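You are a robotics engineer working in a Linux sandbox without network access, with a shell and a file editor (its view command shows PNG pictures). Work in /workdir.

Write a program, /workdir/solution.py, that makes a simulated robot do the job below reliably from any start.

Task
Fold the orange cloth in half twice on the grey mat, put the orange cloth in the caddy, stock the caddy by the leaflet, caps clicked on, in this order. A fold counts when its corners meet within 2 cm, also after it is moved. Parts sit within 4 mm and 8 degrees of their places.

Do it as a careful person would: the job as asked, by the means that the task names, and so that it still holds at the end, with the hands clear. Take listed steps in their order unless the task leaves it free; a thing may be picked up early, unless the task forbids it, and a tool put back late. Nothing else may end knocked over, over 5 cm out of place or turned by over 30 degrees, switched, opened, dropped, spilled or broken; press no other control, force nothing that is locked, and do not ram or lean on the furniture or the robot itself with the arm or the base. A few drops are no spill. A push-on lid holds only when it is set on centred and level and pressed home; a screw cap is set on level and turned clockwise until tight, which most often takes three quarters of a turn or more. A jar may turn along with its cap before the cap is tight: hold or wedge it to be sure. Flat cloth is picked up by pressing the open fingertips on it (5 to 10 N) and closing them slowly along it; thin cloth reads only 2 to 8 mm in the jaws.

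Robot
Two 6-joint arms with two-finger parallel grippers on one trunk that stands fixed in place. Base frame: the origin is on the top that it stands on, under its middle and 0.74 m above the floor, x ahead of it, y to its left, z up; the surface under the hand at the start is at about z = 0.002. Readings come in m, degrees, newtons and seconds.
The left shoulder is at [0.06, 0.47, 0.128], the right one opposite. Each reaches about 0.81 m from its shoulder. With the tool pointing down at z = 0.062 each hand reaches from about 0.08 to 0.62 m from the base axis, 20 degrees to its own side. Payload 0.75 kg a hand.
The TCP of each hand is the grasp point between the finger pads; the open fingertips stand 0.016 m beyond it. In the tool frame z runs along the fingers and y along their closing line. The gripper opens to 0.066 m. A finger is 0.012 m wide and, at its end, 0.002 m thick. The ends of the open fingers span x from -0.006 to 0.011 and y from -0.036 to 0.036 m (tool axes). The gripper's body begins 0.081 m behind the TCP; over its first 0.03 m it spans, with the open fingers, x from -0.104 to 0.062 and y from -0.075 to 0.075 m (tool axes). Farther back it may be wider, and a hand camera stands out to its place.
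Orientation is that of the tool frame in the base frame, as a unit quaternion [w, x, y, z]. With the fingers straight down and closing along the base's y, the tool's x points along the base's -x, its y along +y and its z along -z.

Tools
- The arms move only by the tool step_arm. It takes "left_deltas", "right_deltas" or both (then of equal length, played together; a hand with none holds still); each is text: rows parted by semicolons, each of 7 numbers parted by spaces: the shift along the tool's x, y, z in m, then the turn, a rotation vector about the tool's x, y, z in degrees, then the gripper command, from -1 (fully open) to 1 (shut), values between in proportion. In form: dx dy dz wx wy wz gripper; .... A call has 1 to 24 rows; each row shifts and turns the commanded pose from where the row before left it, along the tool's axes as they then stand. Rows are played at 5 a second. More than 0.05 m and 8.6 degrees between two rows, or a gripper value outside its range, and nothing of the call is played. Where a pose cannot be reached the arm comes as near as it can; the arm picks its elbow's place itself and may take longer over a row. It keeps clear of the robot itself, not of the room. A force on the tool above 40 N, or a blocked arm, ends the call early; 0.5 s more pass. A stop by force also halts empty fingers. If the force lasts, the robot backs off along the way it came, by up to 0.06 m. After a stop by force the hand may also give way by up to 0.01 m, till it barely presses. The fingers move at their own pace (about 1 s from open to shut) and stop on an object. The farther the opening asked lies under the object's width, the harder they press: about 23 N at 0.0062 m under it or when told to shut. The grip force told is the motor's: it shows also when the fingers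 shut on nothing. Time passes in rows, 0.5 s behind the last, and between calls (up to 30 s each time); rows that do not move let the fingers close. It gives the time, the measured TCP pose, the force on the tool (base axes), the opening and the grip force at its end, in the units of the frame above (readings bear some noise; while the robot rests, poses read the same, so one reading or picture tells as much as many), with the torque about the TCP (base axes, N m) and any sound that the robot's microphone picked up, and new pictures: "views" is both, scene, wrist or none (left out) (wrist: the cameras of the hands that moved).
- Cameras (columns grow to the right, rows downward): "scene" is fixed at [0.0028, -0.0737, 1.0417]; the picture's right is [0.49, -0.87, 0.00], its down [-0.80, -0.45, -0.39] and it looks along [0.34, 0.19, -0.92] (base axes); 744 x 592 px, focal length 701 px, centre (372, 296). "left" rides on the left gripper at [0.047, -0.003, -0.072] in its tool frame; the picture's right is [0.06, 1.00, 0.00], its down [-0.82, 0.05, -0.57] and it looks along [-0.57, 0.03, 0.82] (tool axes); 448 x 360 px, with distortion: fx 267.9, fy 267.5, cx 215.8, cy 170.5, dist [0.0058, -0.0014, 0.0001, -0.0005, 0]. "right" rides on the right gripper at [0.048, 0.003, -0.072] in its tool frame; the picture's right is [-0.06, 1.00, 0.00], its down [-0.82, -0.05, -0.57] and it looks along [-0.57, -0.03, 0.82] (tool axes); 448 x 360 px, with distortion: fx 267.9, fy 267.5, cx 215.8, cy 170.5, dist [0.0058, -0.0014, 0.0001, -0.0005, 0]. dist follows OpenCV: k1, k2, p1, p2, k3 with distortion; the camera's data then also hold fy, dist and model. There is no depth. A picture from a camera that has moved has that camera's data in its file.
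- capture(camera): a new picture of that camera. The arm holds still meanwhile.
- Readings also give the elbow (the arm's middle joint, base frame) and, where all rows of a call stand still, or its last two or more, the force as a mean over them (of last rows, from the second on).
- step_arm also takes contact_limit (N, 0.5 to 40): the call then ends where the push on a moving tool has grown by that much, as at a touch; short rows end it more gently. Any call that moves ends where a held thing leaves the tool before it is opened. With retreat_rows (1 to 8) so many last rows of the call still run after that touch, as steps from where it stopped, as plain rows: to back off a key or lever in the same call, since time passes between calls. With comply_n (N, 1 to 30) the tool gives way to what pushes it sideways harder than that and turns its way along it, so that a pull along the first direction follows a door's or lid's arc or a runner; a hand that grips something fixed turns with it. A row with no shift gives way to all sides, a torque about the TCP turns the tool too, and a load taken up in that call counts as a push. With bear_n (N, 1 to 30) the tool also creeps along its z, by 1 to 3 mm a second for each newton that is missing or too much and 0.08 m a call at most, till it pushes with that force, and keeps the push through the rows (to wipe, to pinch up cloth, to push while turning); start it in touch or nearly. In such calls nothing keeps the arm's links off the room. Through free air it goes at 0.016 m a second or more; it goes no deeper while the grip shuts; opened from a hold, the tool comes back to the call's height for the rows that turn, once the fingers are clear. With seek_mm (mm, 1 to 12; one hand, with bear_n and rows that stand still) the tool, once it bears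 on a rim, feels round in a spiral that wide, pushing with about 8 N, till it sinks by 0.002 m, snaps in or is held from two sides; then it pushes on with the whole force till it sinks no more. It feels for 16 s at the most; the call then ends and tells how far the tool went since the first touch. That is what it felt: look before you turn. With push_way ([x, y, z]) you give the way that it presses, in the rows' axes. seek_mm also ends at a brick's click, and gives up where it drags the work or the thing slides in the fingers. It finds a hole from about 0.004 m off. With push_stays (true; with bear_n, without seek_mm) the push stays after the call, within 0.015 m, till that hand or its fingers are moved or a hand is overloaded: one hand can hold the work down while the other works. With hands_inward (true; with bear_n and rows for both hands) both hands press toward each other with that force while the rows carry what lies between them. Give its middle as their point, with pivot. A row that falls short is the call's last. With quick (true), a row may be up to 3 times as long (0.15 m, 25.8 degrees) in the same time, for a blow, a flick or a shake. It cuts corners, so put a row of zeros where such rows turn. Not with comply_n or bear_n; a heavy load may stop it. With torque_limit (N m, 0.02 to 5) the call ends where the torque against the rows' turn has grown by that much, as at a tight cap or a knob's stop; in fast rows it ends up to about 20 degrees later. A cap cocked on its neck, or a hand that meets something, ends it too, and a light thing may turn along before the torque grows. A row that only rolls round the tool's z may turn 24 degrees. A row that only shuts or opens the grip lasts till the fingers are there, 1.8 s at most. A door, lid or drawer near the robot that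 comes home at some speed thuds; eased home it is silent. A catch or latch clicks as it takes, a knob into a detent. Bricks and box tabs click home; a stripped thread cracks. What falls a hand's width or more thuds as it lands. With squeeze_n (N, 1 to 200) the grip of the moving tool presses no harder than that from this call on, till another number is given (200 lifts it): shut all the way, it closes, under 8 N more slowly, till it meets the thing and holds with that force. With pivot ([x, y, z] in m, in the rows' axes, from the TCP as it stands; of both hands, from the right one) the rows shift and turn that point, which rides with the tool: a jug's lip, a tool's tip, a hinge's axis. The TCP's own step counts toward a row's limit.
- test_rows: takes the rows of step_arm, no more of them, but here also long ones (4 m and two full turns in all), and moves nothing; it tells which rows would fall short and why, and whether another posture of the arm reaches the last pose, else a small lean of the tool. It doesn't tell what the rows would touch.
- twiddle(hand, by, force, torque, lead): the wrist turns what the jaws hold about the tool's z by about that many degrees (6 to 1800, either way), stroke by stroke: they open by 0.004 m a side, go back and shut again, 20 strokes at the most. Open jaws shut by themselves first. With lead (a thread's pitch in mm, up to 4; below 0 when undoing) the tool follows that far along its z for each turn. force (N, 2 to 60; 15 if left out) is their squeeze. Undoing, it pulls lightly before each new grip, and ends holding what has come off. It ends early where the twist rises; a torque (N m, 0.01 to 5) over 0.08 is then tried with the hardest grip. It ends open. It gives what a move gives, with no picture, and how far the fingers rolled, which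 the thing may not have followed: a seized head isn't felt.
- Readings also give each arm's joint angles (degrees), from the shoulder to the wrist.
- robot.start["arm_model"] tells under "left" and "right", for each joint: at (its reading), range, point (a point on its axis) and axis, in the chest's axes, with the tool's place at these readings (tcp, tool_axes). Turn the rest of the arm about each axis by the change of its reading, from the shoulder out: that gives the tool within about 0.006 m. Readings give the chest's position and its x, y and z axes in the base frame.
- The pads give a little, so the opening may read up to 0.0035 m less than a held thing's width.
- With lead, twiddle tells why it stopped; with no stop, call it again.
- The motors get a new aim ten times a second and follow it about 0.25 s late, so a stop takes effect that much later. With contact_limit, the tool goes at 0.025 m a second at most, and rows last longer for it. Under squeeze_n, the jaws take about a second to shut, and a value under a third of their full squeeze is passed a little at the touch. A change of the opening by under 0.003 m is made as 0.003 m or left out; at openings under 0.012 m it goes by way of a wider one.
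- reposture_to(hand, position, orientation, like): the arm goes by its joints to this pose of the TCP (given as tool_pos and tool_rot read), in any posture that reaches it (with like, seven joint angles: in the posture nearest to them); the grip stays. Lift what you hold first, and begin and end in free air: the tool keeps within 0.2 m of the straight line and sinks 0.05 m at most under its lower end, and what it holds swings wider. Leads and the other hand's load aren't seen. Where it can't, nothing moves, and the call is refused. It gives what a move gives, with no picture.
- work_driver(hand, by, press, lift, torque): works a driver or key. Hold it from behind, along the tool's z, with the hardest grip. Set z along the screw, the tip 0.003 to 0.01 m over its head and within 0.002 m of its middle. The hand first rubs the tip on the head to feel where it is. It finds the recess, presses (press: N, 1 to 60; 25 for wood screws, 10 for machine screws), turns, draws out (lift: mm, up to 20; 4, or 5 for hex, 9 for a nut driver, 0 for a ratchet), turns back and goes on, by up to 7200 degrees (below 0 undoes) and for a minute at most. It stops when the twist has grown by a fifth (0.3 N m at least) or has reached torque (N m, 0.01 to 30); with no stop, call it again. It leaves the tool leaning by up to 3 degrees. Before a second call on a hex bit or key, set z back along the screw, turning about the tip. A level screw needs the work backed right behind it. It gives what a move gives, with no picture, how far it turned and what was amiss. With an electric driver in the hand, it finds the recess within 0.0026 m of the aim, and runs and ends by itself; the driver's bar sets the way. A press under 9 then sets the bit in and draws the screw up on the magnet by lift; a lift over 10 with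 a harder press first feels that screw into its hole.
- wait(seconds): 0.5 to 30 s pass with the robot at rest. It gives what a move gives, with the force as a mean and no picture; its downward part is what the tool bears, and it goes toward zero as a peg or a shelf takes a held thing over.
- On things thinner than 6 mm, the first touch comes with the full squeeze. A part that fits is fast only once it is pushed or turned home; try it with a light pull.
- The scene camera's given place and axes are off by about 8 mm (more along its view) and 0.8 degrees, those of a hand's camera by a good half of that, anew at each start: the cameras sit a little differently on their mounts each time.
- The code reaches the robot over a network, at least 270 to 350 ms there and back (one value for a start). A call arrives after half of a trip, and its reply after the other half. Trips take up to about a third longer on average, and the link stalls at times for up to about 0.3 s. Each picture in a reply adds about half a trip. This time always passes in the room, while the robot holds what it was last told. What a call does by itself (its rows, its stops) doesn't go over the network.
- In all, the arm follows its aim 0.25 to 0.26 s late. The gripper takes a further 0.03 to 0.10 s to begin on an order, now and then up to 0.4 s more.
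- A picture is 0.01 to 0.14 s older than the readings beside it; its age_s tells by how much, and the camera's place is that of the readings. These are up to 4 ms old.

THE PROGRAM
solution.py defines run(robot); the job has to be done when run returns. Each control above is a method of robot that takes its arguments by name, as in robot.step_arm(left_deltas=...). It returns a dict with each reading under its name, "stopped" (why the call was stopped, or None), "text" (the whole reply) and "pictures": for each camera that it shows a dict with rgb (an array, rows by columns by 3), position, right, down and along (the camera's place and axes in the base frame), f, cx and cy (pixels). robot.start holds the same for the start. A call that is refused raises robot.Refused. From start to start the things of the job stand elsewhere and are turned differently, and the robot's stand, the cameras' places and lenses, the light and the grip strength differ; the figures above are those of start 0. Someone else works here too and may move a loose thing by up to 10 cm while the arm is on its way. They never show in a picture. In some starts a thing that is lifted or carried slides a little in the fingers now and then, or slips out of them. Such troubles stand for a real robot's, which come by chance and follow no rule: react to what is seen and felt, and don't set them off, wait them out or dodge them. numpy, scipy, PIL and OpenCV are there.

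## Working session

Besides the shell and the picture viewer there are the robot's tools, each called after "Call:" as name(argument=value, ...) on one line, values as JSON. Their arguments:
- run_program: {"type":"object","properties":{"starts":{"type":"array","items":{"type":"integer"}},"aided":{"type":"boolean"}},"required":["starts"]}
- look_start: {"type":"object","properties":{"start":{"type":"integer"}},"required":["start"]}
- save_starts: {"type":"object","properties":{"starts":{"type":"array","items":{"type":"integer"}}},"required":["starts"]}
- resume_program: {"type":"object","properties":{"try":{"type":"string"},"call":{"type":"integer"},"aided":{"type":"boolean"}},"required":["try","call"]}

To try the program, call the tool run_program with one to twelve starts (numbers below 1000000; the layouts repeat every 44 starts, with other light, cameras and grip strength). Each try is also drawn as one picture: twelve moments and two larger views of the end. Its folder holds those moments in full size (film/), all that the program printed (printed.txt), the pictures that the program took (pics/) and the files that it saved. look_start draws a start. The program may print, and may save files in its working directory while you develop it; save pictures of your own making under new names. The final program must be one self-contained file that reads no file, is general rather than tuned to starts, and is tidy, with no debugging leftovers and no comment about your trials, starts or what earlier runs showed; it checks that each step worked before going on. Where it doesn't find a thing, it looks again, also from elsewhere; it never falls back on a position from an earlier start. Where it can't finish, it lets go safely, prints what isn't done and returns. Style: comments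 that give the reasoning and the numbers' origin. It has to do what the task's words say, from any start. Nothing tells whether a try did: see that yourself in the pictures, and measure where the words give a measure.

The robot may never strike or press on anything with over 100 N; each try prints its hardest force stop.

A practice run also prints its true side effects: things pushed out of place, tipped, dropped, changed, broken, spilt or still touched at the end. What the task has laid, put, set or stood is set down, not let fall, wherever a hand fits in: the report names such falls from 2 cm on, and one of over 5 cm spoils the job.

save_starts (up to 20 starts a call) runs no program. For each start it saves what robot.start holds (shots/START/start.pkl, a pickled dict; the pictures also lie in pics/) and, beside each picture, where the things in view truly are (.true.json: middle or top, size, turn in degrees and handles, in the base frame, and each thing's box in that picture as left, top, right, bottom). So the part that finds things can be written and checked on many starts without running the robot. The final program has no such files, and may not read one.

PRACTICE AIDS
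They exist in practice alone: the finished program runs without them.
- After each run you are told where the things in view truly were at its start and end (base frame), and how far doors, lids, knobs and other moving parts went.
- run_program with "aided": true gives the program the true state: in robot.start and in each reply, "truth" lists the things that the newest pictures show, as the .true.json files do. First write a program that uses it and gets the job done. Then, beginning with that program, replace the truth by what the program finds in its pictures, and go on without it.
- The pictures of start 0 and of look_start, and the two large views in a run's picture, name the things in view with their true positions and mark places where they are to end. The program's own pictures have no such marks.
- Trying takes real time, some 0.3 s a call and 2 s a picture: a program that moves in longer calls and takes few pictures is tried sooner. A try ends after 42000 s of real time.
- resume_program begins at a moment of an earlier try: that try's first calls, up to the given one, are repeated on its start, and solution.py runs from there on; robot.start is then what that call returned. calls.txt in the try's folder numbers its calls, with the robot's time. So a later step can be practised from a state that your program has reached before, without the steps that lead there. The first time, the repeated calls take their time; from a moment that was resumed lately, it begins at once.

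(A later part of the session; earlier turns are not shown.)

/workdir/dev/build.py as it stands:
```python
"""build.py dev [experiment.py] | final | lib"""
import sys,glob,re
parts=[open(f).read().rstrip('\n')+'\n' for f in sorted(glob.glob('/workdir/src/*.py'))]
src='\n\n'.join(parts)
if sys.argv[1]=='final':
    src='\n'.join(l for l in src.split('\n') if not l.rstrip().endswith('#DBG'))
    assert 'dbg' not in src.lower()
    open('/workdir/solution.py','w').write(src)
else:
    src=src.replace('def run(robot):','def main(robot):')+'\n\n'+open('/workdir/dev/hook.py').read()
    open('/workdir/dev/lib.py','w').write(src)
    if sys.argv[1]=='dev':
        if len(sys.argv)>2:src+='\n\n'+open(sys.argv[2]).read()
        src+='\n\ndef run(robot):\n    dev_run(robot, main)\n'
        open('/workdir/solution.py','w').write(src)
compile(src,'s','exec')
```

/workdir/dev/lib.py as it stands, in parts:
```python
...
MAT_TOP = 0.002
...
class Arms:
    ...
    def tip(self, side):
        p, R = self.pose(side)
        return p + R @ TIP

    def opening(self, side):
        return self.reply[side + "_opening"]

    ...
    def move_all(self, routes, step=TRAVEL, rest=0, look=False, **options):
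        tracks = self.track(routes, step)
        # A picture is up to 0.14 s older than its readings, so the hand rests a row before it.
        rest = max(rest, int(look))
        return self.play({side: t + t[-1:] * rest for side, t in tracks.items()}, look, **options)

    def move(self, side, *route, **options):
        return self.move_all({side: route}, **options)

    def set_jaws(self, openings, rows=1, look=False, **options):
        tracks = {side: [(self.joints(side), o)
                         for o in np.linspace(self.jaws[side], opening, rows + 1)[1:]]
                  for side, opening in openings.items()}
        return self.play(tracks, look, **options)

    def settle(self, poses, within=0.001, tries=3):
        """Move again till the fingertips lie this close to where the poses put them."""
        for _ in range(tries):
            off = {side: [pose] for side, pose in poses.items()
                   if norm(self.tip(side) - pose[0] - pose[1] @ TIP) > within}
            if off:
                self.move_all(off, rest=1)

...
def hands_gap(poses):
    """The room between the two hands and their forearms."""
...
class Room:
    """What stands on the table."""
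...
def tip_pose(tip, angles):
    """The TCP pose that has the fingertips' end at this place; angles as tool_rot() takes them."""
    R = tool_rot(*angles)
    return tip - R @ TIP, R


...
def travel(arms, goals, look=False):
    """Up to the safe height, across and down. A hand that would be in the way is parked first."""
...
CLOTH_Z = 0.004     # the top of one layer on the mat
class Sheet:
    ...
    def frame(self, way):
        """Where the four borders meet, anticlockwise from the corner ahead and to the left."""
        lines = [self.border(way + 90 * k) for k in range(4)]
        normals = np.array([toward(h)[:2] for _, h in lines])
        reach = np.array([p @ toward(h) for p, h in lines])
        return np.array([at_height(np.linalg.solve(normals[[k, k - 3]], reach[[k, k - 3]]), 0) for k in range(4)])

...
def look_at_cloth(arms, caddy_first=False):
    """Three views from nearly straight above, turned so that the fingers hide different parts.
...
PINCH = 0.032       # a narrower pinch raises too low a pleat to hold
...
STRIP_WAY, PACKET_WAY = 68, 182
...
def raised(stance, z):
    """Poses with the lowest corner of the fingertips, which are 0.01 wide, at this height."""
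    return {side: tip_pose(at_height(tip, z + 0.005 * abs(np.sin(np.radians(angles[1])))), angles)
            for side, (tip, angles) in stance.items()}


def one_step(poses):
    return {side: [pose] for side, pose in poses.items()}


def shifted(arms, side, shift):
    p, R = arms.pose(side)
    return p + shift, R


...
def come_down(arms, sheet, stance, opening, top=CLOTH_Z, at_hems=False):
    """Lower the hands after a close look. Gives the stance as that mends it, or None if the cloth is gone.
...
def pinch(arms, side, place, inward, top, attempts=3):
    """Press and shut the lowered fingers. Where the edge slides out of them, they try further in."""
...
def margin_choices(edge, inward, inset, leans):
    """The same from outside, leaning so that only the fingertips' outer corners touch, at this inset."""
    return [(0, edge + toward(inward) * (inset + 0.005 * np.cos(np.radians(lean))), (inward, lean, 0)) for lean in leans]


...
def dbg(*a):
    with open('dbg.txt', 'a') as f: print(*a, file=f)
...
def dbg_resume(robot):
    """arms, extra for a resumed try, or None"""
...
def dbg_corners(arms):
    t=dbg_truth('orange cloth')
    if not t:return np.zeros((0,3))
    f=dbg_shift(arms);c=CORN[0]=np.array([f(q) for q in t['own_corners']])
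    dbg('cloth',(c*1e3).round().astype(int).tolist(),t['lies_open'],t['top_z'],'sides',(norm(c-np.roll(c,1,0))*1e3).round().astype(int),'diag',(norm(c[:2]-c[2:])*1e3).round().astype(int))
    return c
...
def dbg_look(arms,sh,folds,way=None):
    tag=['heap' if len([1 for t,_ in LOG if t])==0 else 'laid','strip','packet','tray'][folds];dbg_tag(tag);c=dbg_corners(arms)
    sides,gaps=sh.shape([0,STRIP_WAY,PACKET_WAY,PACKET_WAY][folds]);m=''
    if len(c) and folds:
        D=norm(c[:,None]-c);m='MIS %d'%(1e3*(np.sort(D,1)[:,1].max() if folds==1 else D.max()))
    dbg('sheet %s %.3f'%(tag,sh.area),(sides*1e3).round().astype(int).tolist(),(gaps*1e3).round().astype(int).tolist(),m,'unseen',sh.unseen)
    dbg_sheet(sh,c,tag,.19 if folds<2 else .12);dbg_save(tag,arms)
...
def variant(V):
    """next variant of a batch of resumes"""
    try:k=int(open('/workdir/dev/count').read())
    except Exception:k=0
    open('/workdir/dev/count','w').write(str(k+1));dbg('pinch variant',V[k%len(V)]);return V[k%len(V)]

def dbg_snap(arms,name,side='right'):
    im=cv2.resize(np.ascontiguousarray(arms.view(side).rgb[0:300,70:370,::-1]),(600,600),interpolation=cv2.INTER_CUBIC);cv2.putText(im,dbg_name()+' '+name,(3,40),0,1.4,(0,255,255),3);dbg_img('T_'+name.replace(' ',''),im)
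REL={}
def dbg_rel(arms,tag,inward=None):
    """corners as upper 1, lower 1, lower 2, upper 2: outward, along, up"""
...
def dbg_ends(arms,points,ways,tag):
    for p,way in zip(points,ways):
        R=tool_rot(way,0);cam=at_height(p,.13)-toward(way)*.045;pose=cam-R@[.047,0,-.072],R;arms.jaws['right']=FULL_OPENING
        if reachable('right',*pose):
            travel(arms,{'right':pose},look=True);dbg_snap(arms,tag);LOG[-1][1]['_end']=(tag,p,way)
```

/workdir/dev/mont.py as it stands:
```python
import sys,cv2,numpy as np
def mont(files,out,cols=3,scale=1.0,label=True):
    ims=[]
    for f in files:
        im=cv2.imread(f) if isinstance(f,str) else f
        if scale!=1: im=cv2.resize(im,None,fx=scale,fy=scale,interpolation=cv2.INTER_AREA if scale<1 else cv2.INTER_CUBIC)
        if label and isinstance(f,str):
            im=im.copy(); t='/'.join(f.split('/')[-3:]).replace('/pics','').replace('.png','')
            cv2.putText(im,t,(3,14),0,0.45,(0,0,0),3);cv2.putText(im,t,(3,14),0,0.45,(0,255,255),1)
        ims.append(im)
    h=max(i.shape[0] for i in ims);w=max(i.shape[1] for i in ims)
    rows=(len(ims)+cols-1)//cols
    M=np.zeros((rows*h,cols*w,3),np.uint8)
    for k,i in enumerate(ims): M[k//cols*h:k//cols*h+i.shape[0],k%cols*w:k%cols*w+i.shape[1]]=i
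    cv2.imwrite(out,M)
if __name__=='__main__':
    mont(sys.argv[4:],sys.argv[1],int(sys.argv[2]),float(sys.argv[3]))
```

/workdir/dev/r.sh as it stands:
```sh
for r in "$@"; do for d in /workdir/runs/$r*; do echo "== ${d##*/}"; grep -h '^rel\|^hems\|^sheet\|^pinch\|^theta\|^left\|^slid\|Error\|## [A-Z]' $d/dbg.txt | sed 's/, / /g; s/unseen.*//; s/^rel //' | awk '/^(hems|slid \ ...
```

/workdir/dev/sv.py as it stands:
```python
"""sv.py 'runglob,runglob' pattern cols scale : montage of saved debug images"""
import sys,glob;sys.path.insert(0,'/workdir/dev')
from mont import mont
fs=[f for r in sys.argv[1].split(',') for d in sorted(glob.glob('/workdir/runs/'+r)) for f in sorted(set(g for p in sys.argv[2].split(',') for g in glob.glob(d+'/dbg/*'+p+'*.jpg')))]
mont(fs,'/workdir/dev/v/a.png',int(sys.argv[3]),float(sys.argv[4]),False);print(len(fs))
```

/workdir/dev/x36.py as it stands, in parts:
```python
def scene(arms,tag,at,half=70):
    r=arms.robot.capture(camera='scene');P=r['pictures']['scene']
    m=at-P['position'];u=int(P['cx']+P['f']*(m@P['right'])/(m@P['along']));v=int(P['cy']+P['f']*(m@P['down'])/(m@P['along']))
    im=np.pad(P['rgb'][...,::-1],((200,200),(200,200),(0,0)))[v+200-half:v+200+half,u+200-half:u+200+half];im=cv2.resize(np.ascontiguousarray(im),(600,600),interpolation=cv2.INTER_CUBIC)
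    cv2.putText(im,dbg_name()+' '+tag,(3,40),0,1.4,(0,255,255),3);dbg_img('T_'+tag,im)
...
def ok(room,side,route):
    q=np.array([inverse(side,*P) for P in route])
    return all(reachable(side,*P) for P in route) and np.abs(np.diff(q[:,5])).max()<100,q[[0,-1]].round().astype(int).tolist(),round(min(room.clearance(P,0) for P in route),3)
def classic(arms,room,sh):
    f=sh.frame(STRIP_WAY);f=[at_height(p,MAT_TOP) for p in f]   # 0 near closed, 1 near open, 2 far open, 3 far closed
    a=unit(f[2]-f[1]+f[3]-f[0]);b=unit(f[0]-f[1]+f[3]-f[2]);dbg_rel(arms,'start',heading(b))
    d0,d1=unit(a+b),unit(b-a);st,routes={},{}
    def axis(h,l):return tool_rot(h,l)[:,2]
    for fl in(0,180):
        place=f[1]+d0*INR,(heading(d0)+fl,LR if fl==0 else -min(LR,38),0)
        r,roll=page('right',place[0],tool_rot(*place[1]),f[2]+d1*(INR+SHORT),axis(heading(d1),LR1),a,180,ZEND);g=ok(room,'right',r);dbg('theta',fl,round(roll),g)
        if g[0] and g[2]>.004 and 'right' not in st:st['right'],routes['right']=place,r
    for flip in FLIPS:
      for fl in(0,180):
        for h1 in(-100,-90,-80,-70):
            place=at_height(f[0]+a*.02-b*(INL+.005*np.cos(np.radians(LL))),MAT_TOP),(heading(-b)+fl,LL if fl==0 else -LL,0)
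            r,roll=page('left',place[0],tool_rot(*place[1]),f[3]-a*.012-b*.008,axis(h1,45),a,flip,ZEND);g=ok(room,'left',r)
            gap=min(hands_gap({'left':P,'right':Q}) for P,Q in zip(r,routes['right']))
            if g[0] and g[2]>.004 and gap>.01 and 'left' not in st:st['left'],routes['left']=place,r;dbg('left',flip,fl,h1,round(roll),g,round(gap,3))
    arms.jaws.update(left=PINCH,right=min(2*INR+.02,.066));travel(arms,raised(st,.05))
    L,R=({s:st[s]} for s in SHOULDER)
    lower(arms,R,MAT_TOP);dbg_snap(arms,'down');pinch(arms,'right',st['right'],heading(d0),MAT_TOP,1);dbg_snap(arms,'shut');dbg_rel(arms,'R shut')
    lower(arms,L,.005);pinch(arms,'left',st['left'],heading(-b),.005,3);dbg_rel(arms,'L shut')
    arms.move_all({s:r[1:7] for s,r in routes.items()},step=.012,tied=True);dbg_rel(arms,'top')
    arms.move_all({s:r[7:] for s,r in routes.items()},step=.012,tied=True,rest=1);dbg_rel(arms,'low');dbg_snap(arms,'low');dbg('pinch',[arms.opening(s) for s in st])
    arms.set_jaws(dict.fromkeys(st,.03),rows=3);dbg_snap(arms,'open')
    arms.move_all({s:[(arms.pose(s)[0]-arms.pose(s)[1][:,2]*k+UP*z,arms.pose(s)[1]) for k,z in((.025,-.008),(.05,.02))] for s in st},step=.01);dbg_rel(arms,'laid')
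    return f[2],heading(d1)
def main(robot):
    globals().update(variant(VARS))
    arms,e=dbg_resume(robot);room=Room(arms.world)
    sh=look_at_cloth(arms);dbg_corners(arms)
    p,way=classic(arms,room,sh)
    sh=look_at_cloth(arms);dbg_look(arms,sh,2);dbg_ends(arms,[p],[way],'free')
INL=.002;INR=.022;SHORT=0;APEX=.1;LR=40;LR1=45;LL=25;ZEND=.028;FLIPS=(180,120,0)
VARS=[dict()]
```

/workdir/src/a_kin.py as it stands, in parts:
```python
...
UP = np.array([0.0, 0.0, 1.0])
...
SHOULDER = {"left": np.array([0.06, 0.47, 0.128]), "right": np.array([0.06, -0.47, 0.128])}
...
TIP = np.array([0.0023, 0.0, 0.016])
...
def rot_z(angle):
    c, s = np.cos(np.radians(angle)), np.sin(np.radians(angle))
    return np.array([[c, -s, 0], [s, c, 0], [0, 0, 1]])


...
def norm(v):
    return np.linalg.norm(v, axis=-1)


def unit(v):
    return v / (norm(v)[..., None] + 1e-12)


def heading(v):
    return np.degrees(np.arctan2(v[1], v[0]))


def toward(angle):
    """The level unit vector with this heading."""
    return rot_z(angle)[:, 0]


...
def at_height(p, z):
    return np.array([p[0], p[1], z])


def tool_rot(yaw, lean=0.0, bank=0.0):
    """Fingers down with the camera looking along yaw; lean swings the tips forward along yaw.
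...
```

View /workdir/dev/v/a.png

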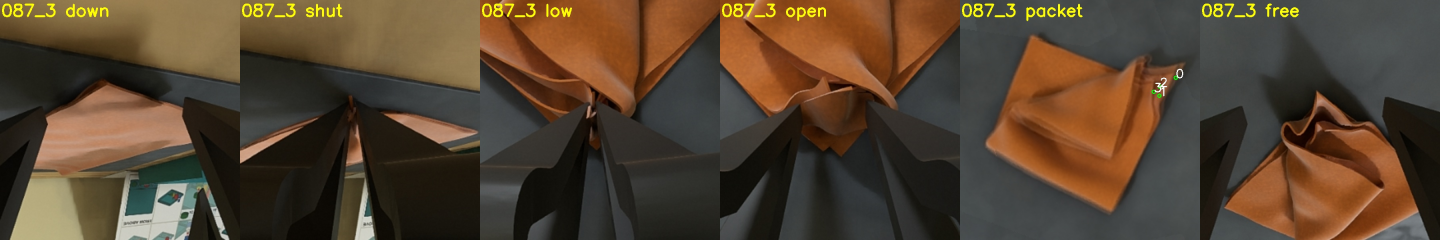

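```bash
cd /workdir; python - <<'E'
s=open('dev/x36.py').read()
head=s[:s.index('def classic')]
body='''def classic(arms,room,sh):
    f=sh.frame(STRIP_WAY);f=[at_height(p,MAT_TOP) for p in f]   # 0 near closed, 1 near open, 2 far open, 3 far closed
    a=unit(f[2]-f[1]+f[3]-f[0]);b=unit(f[0]-f[1]+f[3]-f[2]);dbg_rel(arms,'start',heading(b));d,n=unit(a+b),unit(b-a)
    edge=at_height(sh.edge(f[0]+a*ALONG-b*.05,heading(b)),CLOTH_Z)
    L={'left':margin_choices(edge,heading(-b),INL,[LL])[0][1:]}
    R={'right':(f[1]+d*S,(heading(d),LR,0))}
    arms.jaws['right']=OPR;travel(arms,raised(R,.19))
    L=come_down(arms,sh,L,PINCH,.005,True);pinch(arms,'left',L['left'],heading(-b),.005,4);dbg_rel(arms,'L shut')
    P=L['left'][0];foot=f[1]+d*((P-f[1])@d);r=norm(at_height(P-foot,0))-SLACK
    route=[tip_pose(at_height(P,.016),L['left'][1])]+[tip_pose(foot+n*r*np.cos(np.radians(t))+UP*(r*np.sin(np.radians(t))+.004),L['left'][1]) for t in np.linspace(25,PHI,5)]
    arms.move('left',*route,step=.01,tied=True,rest=1);dbg_rel(arms,'wall');scene(arms,'wall',f[1]+d*.07,90)
    arms.move_all(one_step(raised({'right':(R['right'][0]-d*.03,R['right'][1])},.07)),look=True);dbg_snap(arms,'hover')
    arms.move_all(one_step(raised(R,RZ+.01)),step=.01);arms.move_all(one_step(raised(R,RZ)),step=.01,rest=1);arms.settle(raised(R,RZ),.0015);dbg_snap(arms,'down')
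    arms.set_jaws({'right':0},squeeze_n=20);dbg('pinch',arms.opening('left'),arms.opening('right'));dbg_snap(arms,'shut');dbg_rel(arms,'shut');dbg('pinch tip',((arms.tip('right')-REL['o'])@np.array([REL['u'],np.cross(UP,REL['u']),UP]).T*1e3).round())
    mid=(f[1]+f[2])/2
    def right(back,z,bank,lean=10):return tip_pose(at_height(f[2]+b*GU-a*back,z),(heading(b),lean,bank))
    def left(back,z,roll):
        p,Rr=tip_pose(at_height(f[3]-a*back-b*.01,z),(heading(-b)+np.interp(back,[.03,.14],[42,15]),np.interp(back,[.03,.14],[45,30]),0));Rr=Rr@rot_z(roll);return at_height(f[3]-a*back-b*.01,z)-Rr@TIP,Rr
    rr=[right(.2,.06,-10,25),right(.15,.1,0,15),right(.1,.1,15),right(.05,.065,35),right(GV+.004,.03,BANK),right(GV,ZEND,BANK)]
    ll=[left(.19,.08,0),left(.14,.092,ROLL*.3),left(.1,.09,ROLL*.6),left(.06,.06,ROLL*.85),left(.035,.035,ROLL),left(.028,.024,ROLL)]
    dbg('theta',ok(room,'right',rr),ok(room,'left',ll),[round(hands_gap({'left':p,'right':q}),3) for p,q in zip(ll,rr)])
    arms.move_all({'left':ll[:2],'right':rr[:2]},step=.012,tied=True);dbg_rel(arms,'top');scene(arms,'top',mid+b*.07,110)
    arms.move_all({'left':ll[2:],'right':rr[2:]},step=.012,tied=True,rest=1);dbg_rel(arms,'low');dbg_snap(arms,'low');dbg('pinch',[arms.opening(s) for s in SHOULDER])
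    arms.set_jaws({'left':.026,'right':.012},rows=2)
    arms.move_all({'right':[shifted(arms,'right',a*.03),shifted(arms,'right',a*.03+UP*.04)],'left':[shifted(arms,'left',UP*.02),shifted(arms,'left',UP*.05)]},step=.01);dbg_rel(arms,'laid')
    return f[2],heading(b-a)
def main(robot):
    globals().update(variant(VARS))
    arms,e=dbg_resume(robot);room=Room(arms.world)
    sh=look_at_cloth(arms);dbg_corners(arms)
    p,way=classic(arms,room,sh)
    sh=look_at_cloth(arms);dbg_look(arms,sh,2);dbg_ends(arms,[p],[way],'free')
ALONG=.024;INL=.002;LL=20;S=.036;LR=35;OPR=.05;SLACK=.008;PHI=95;RZ=.011;GU=.035;GV=.012;BANK=42;ZEND=.014;ROLL=-120
VARS=[dict()]
'''
open('dev/x37.py','w').write(head+body)
E
rm -f dev/count; python dev/build.py dev dev/x37.py; python dev/build.py lib >/dev/null; python - <<'E'
import sys;sys.path.insert(0,'/workdir/dev')
import numpy as np
exec(open('/workdir/src/a_kin.py').read())
print(tool_rot(68,10,42)[:,2], toward(-22))
E
python dev/build.py dev dev/x37.py
```

```text
[-0.54593196  0.40785642 -0.73185479] [ 0.92718385 -0.37460659  0.        ]
```

```bash
cd /workdir; ls; ls dev | head -80; wc -l src/*.py; cat dev/x37.py
```

```text
dev
pics
runs
shots
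solution.py
src
start0
__pycache__
at.sh
base.py
build.py
c.sh
c1.py
c2.py
c3.py
cal1.pkl
cal1.py
cal2.py
cal3.py
cal4.py
cl.py
cl2.py
cl3.py
col.py
d.sh
ed.py
en.py
f.sh
fake.py
fing.py
fr.py
fr2.py
fr3.py
g1.py
g2.py
g3.py
g4.py
h1.py
hook.py
k1.py
l.sh
lib.py
logv.py
m.sh
mont.py
mv.py
p1.py
p2.py
p3.py
p4.py
p5.py
pa1.py
pv.py
q1.py
q2.py
r.sh
replay.py
scene.py
sheets19.pkl
sv.py
t1.py
t2.py
t3.py
t4.py
t5.py
t6.py
t7.py
top.py
v
x1.py
x10.py
x11.py
x12.py
x13.py
x14.py
x15.py
x16.py
x17.py
x18.py
x19.py
x2.py
x20.py
x21.py
x22.py
x23.py
x24.py
x25.py
   171 src/a_kin.py
   475 src/b_view.py
   216 src/c_arm.py
   168 src/d_room.py
   180 src/e_find.py
   181 src/f_sheet.py
   206 src/g_cloth.py
   251 src/g_fold.py
   322 src/h_stock.py
  2170 total
def scene(arms,tag,at,half=70):
    r=arms.robot.capture(camera='scene');P=r['pictures']['scene']
    m=at-P['position'];u=int(P['cx']+P['f']*(m@P['right'])/(m@P['along']));v=int(P['cy']+P['f']*(m@P['down'])/(m@P['along']))
    im=np.pad(P['rgb'][...,::-1],((200,200),(200,200),(0,0)))[v+200-half:v+200+half,u+200-half:u+200+half];im=cv2.resize(np.ascontiguousarray(im),(600,600),interpolation=cv2.INTER_CUBIC)
    cv2.putText(im,dbg_name()+' '+tag,(3,40),0,1.4,(0,255,255),3);dbg_img('T_'+tag,im)
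def aimed(R,z):
    ax=np.cross(R[:,2],z);return rot(unit(ax)*np.degrees(np.arctan2(norm(ax),R[:,2]@z)))@R
TS=np.array([0,.03,.1,.2,.3,.4,.5,.6,.7,.8,.9,.97,1])
def page(side,tip0,R0,tip1,z1,a,flip,zend):
    ax=np.cross(UP,a);R1=aimed(rot(ax*flip*.5)@R0,unit(R0[:,2]+z1));R1=aimed(rot(ax*flip*.5)@R1,z1) if False else None
    out=[];R=R0;prev=0
    for t in TS:
        z=unit(R0[:,2]*(1-t)+z1*t);R=aimed(R0,z)
        tip=tip0+(tip1-tip0)*t;h=np.interp(t,[0,.03,.15,.4,.6,.85,.97,1],[.006,.022,.06,APEX,APEX,.065,zend+.012,zend])
        out.append((at_height(tip,h),R))
    # the roll that leaves the turned page untwisted
    want=aimed(rot(ax*180)@R0,z1);roll=heading((out[-1][1].T@want)[:,0]);sense=np.sign(ax@unit(R0[:,2]+z1));roll=roll%360 if sense>0 else roll%360-360
    roll*=flip/180
    return [(p-(R@rot_z(roll*t))@TIP,R@rot_z(roll*t)) for (p,R),t in zip(out,np.clip((TS-.03)/.87,0,1))],roll
def ok(room,side,route):
    q=np.array([inverse(side,*P) for P in route])
    return all(reachable(side,*P) for P in route) and np.abs(np.diff(q[:,5])).max()<100,q[[0,-1]].round().astype(int).tolist(),round(min(room.clearance(P,0) for P in route),3)
def classic(arms,room,sh):
    f=sh.frame(STRIP_WAY);f=[at_height(p,MAT_TOP) for p in f]   # 0 near closed, 1 near open, 2 far open, 3 far closed
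    a=unit(f[2]-f[1]+f[3]-f[0]);b=unit(f[0]-f[1]+f[3]-f[2]);dbg_rel(arms,'start',heading(b));d,n=unit(a+b),unit(b-a)
    edge=at_height(sh.edge(f[0]+a*ALONG-b*.05,heading(b)),CLOTH_Z)
    L={'left':margin_choices(edge,heading(-b),INL,[LL])[0][1:]}
    R={'right':(f[1]+d*S,(heading(d),LR,0))}
    arms.jaws['right']=OPR;travel(arms,raised(R,.19))
    L=come_down(arms,sh,L,PINCH,.005,True);pinch(arms,'left',L['left'],heading(-b),.005,4);dbg_rel(arms,'L shut')
    P=L['left'][0];foot=f[1]+d*((P-f[1])@d);r=norm(at_height(P-foot,0))-SLACK
    route=[tip_pose(at_height(P,.016),L['left'][1])]+[tip_pose(foot+n*r*np.cos(np.radians(t))+UP*(r*np.sin(np.radians(t))+.004),L['left'][1]) for t in np.linspace(25,PHI,5)]
    arms.move('left',*route,step=.01,tied=True,rest=1);dbg_rel(arms,'wall');scene(arms,'wall',f[1]+d*.07,90)
    arms.move_all(one_step(raised({'right':(R['right'][0]-d*.03,R['right'][1])},.07)),look=True);dbg_snap(arms,'hover')
    arms.move_all(one_step(raised(R,RZ+.01)),step=.01);arms.move_all(one_step(raised(R,RZ)),step=.01,rest=1);arms.settle(raised(R,RZ),.0015);dbg_snap(arms,'down')
    arms.set_jaws({'right':0},squeeze_n=20);dbg('pinch',arms.opening('left'),arms.opening('right'));dbg_snap(arms,'shut');dbg_rel(arms,'shut');dbg('pinch tip',((arms.tip('right')-REL['o'])@np.array([REL['u'],np.cross(UP,REL['u']),UP]).T*1e3).round())
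    mid=(f[1]+f[2])/2
    def right(back,z,bank,lean=10):return tip_pose(at_height(f[2]+b*GU-a*back,z),(heading(b),lean,bank))
    def left(back,z,roll):
        p,Rr=tip_pose(at_height(f[3]-a*back-b*.01,z),(heading(-b)+np.interp(back,[.03,.14],[42,15]),np.interp(back,[.03,.14],[45,30]),0));Rr=Rr@rot_z(roll);return at_height(f[3]-a*back-b*.01,z)-Rr@TIP,Rr
    rr=[right(.2,.06,-10,25),right(.15,.1,0,15),right(.1,.1,15),right(.05,.065,35),right(GV+.004,.03,BANK),right(GV,ZEND,BANK)]
    ll=[left(.19,.08,0),left(.14,.092,ROLL*.3),left(.1,.09,ROLL*.6),left(.06,.06,ROLL*.85),left(.035,.035,ROLL),left(.028,.024,ROLL)]
    dbg('theta',ok(room,'right',rr),ok(room,'left',ll),[round(hands_gap({'left':p,'right':q}),3) for p,q in zip(ll,rr)])
    arms.move_all({'left':ll[:2],'right':rr[:2]},step=.012,tied=True);dbg_rel(arms,'top');scene(arms,'top',mid+b*.07,110)
    arms.move_all({'left':ll[2:],'right':rr[2:]},step=.012,tied=True,rest=1);dbg_rel(arms,'low');dbg_snap(arms,'low');dbg('pinch',[arms.opening(s) for s in SHOULDER])
    arms.set_jaws({'left':.026,'right':.012},rows=2)
    arms.move_all({'right':[shifted(arms,'right',a*.03),shifted(arms,'right',a*.03+UP*.04)],'left':[shifted(arms,'left',UP*.02),shifted(arms,'left',UP*.05)]},step=.01);dbg_rel(arms,'laid')
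    return f[2],heading(b-a)
def main(robot):
    globals().update(variant(VARS))
    arms,e=dbg_resume(robot);room=Room(arms.world)
    sh=look_at_cloth(arms);dbg_corners(arms)
    p,way=classic(arms,room,sh)
    sh=look_at_cloth(arms);dbg_look(arms,sh,2);dbg_ends(arms,[p],[way],'free')
ALONG=.024;INL=.002;LL=20;S=.036;LR=35;OPR=.05;SLACK=.008;PHI=95;RZ=.011;GU=.035;GV=.012;BANK=42;ZEND=.014;ROLL=-120
VARS=[dict()]
```

Call:
resume_program(try="066_start3", call=87, aided=true)

```text
start 3: the program ran to its end; ended at 363 s after 38 calls; force stops 0; side effects: none; picture: runs/088_start3/film.png
truly, at the start (base frame, m): orange cloth middle [0.403, -0.126, 0.019], its own corners [[0.294, -0.099, 0.003], [0.356, -0.157, 0.003], [0.468, -0.224, 0.005], [0.468, -0.012, 0.004]], 37% lying open; grey mat top [0.375, -0.145, 0.002], turned -90.0 degrees; caddy top [0.446, 0.2, 0.004], turned -90.0 degrees; white spray bottle middle [0.4, 0.433, 0.048], turned 146.0 degrees; red air blower middle [0.142, 0.165, 0.059], turned -32.0 degrees; yellow swab tube middle [0.227, 0.153, 0.039], turned -153.0 degrees; green putty pot middle [0.025, 0.302, 0.022], turned -145.0 degrees; blue bottle cap middle [0.314, 0.337, 0.015], turned 52.0 degrees; black tube cap middle [0.206, 0.402, 0.009], turned -45.0 degrees; green pot lid middle [0.246, 0.295, 0.008], turned -62.0 degrees; teal cleaning caddy middle [0.415, 0.2, 0.017], turned -90.0 degrees; leaflet middle [0.644, 0.285, 0.133], turned -90.0 degrees
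truly, at the end (base frame, m): orange cloth middle [0.414, -0.1, 0.007], its own corners [[0.465, -0.18, 0.011], [0.444, -0.185, 0.003], [0.454, -0.186, 0.003], [0.447, -0.182, 0.02]], 26% lying open; grey mat top [0.375, -0.145, 0.002], turned -90.0 degrees; caddy top [0.446, 0.2, 0.004], turned -90.0 degrees; white spray bottle middle [0.4, 0.433, 0.048], turned 146.0 degrees; red air blower middle [0.142, 0.165, 0.059], turned -32.0 degrees; yellow swab tube middle [0.227, 0.153, 0.039], turned -153.0 degrees; green putty pot middle [0.025, 0.302, 0.022], turned -145.0 degrees; blue bottle cap middle [0.314, 0.337, 0.015], turned 52.0 degrees; black tube cap middle [0.206, 0.402, 0.009], turned -45.0 degrees; green pot lid middle [0.246, 0.295, 0.008], turned -62.0 degrees; blue data lead middle [0.427, -0.453, 0.002]; teal cleaning caddy middle [0.415, 0.2, 0.017], turned -90.0 degrees; leaflet middle [0.644, 0.285, 0.133], turned -90.0 degrees
```

```bash
cd /workdir; bash dev/r.sh 088; python dev/sv.py '088*' S_,T_ 5 .45
```

```text
== 088_start3
pinch variant {} | start [[-1 131 3] [-3 139 3] [3 -139 3] [3 -143 7]]
pinch left 0.0017 | L shut [[-1 130 3] [-3 139 3] [2 -139 3] [-2 -146 7]]
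wall [[-1 128 3] [-3 137 3] [-7 -142 4] [-7 -146 11]]
## GAP 9
## GAP 9
## GAP 10
## GAP 10
pinch 0.0014 0.0025 | shut [[-1 128 3] [-3 137 3] [-3 -137 6] [1 -137 12]]
pinch tip [ -19. -114. 9.] | theta (np.True_ [[63 7 117 -12 31 1] [23 54 53 36 97 -45]] np.float64(0.031)) (np.True_ [[-53 25 86 -27 50 58] [-47 46 67 -35 29 -72]] np.float64(0.013)) [np.float64(0.009
top [[-1 128 3] [-3 137 3] [-3 -22 101] [-3 -10 109]]
low [[1 127 3] [-2 137 3] [-11 119 26] [-9 132 25]]
pinch [0.0014 0.0025] | laid [[1 127 3] [-2 137 3] [-3 129 20] [-12 145 11]]
sheet packet 0.277 [151 153 136 146] [3 15 8 1] MIS 23 
8
```

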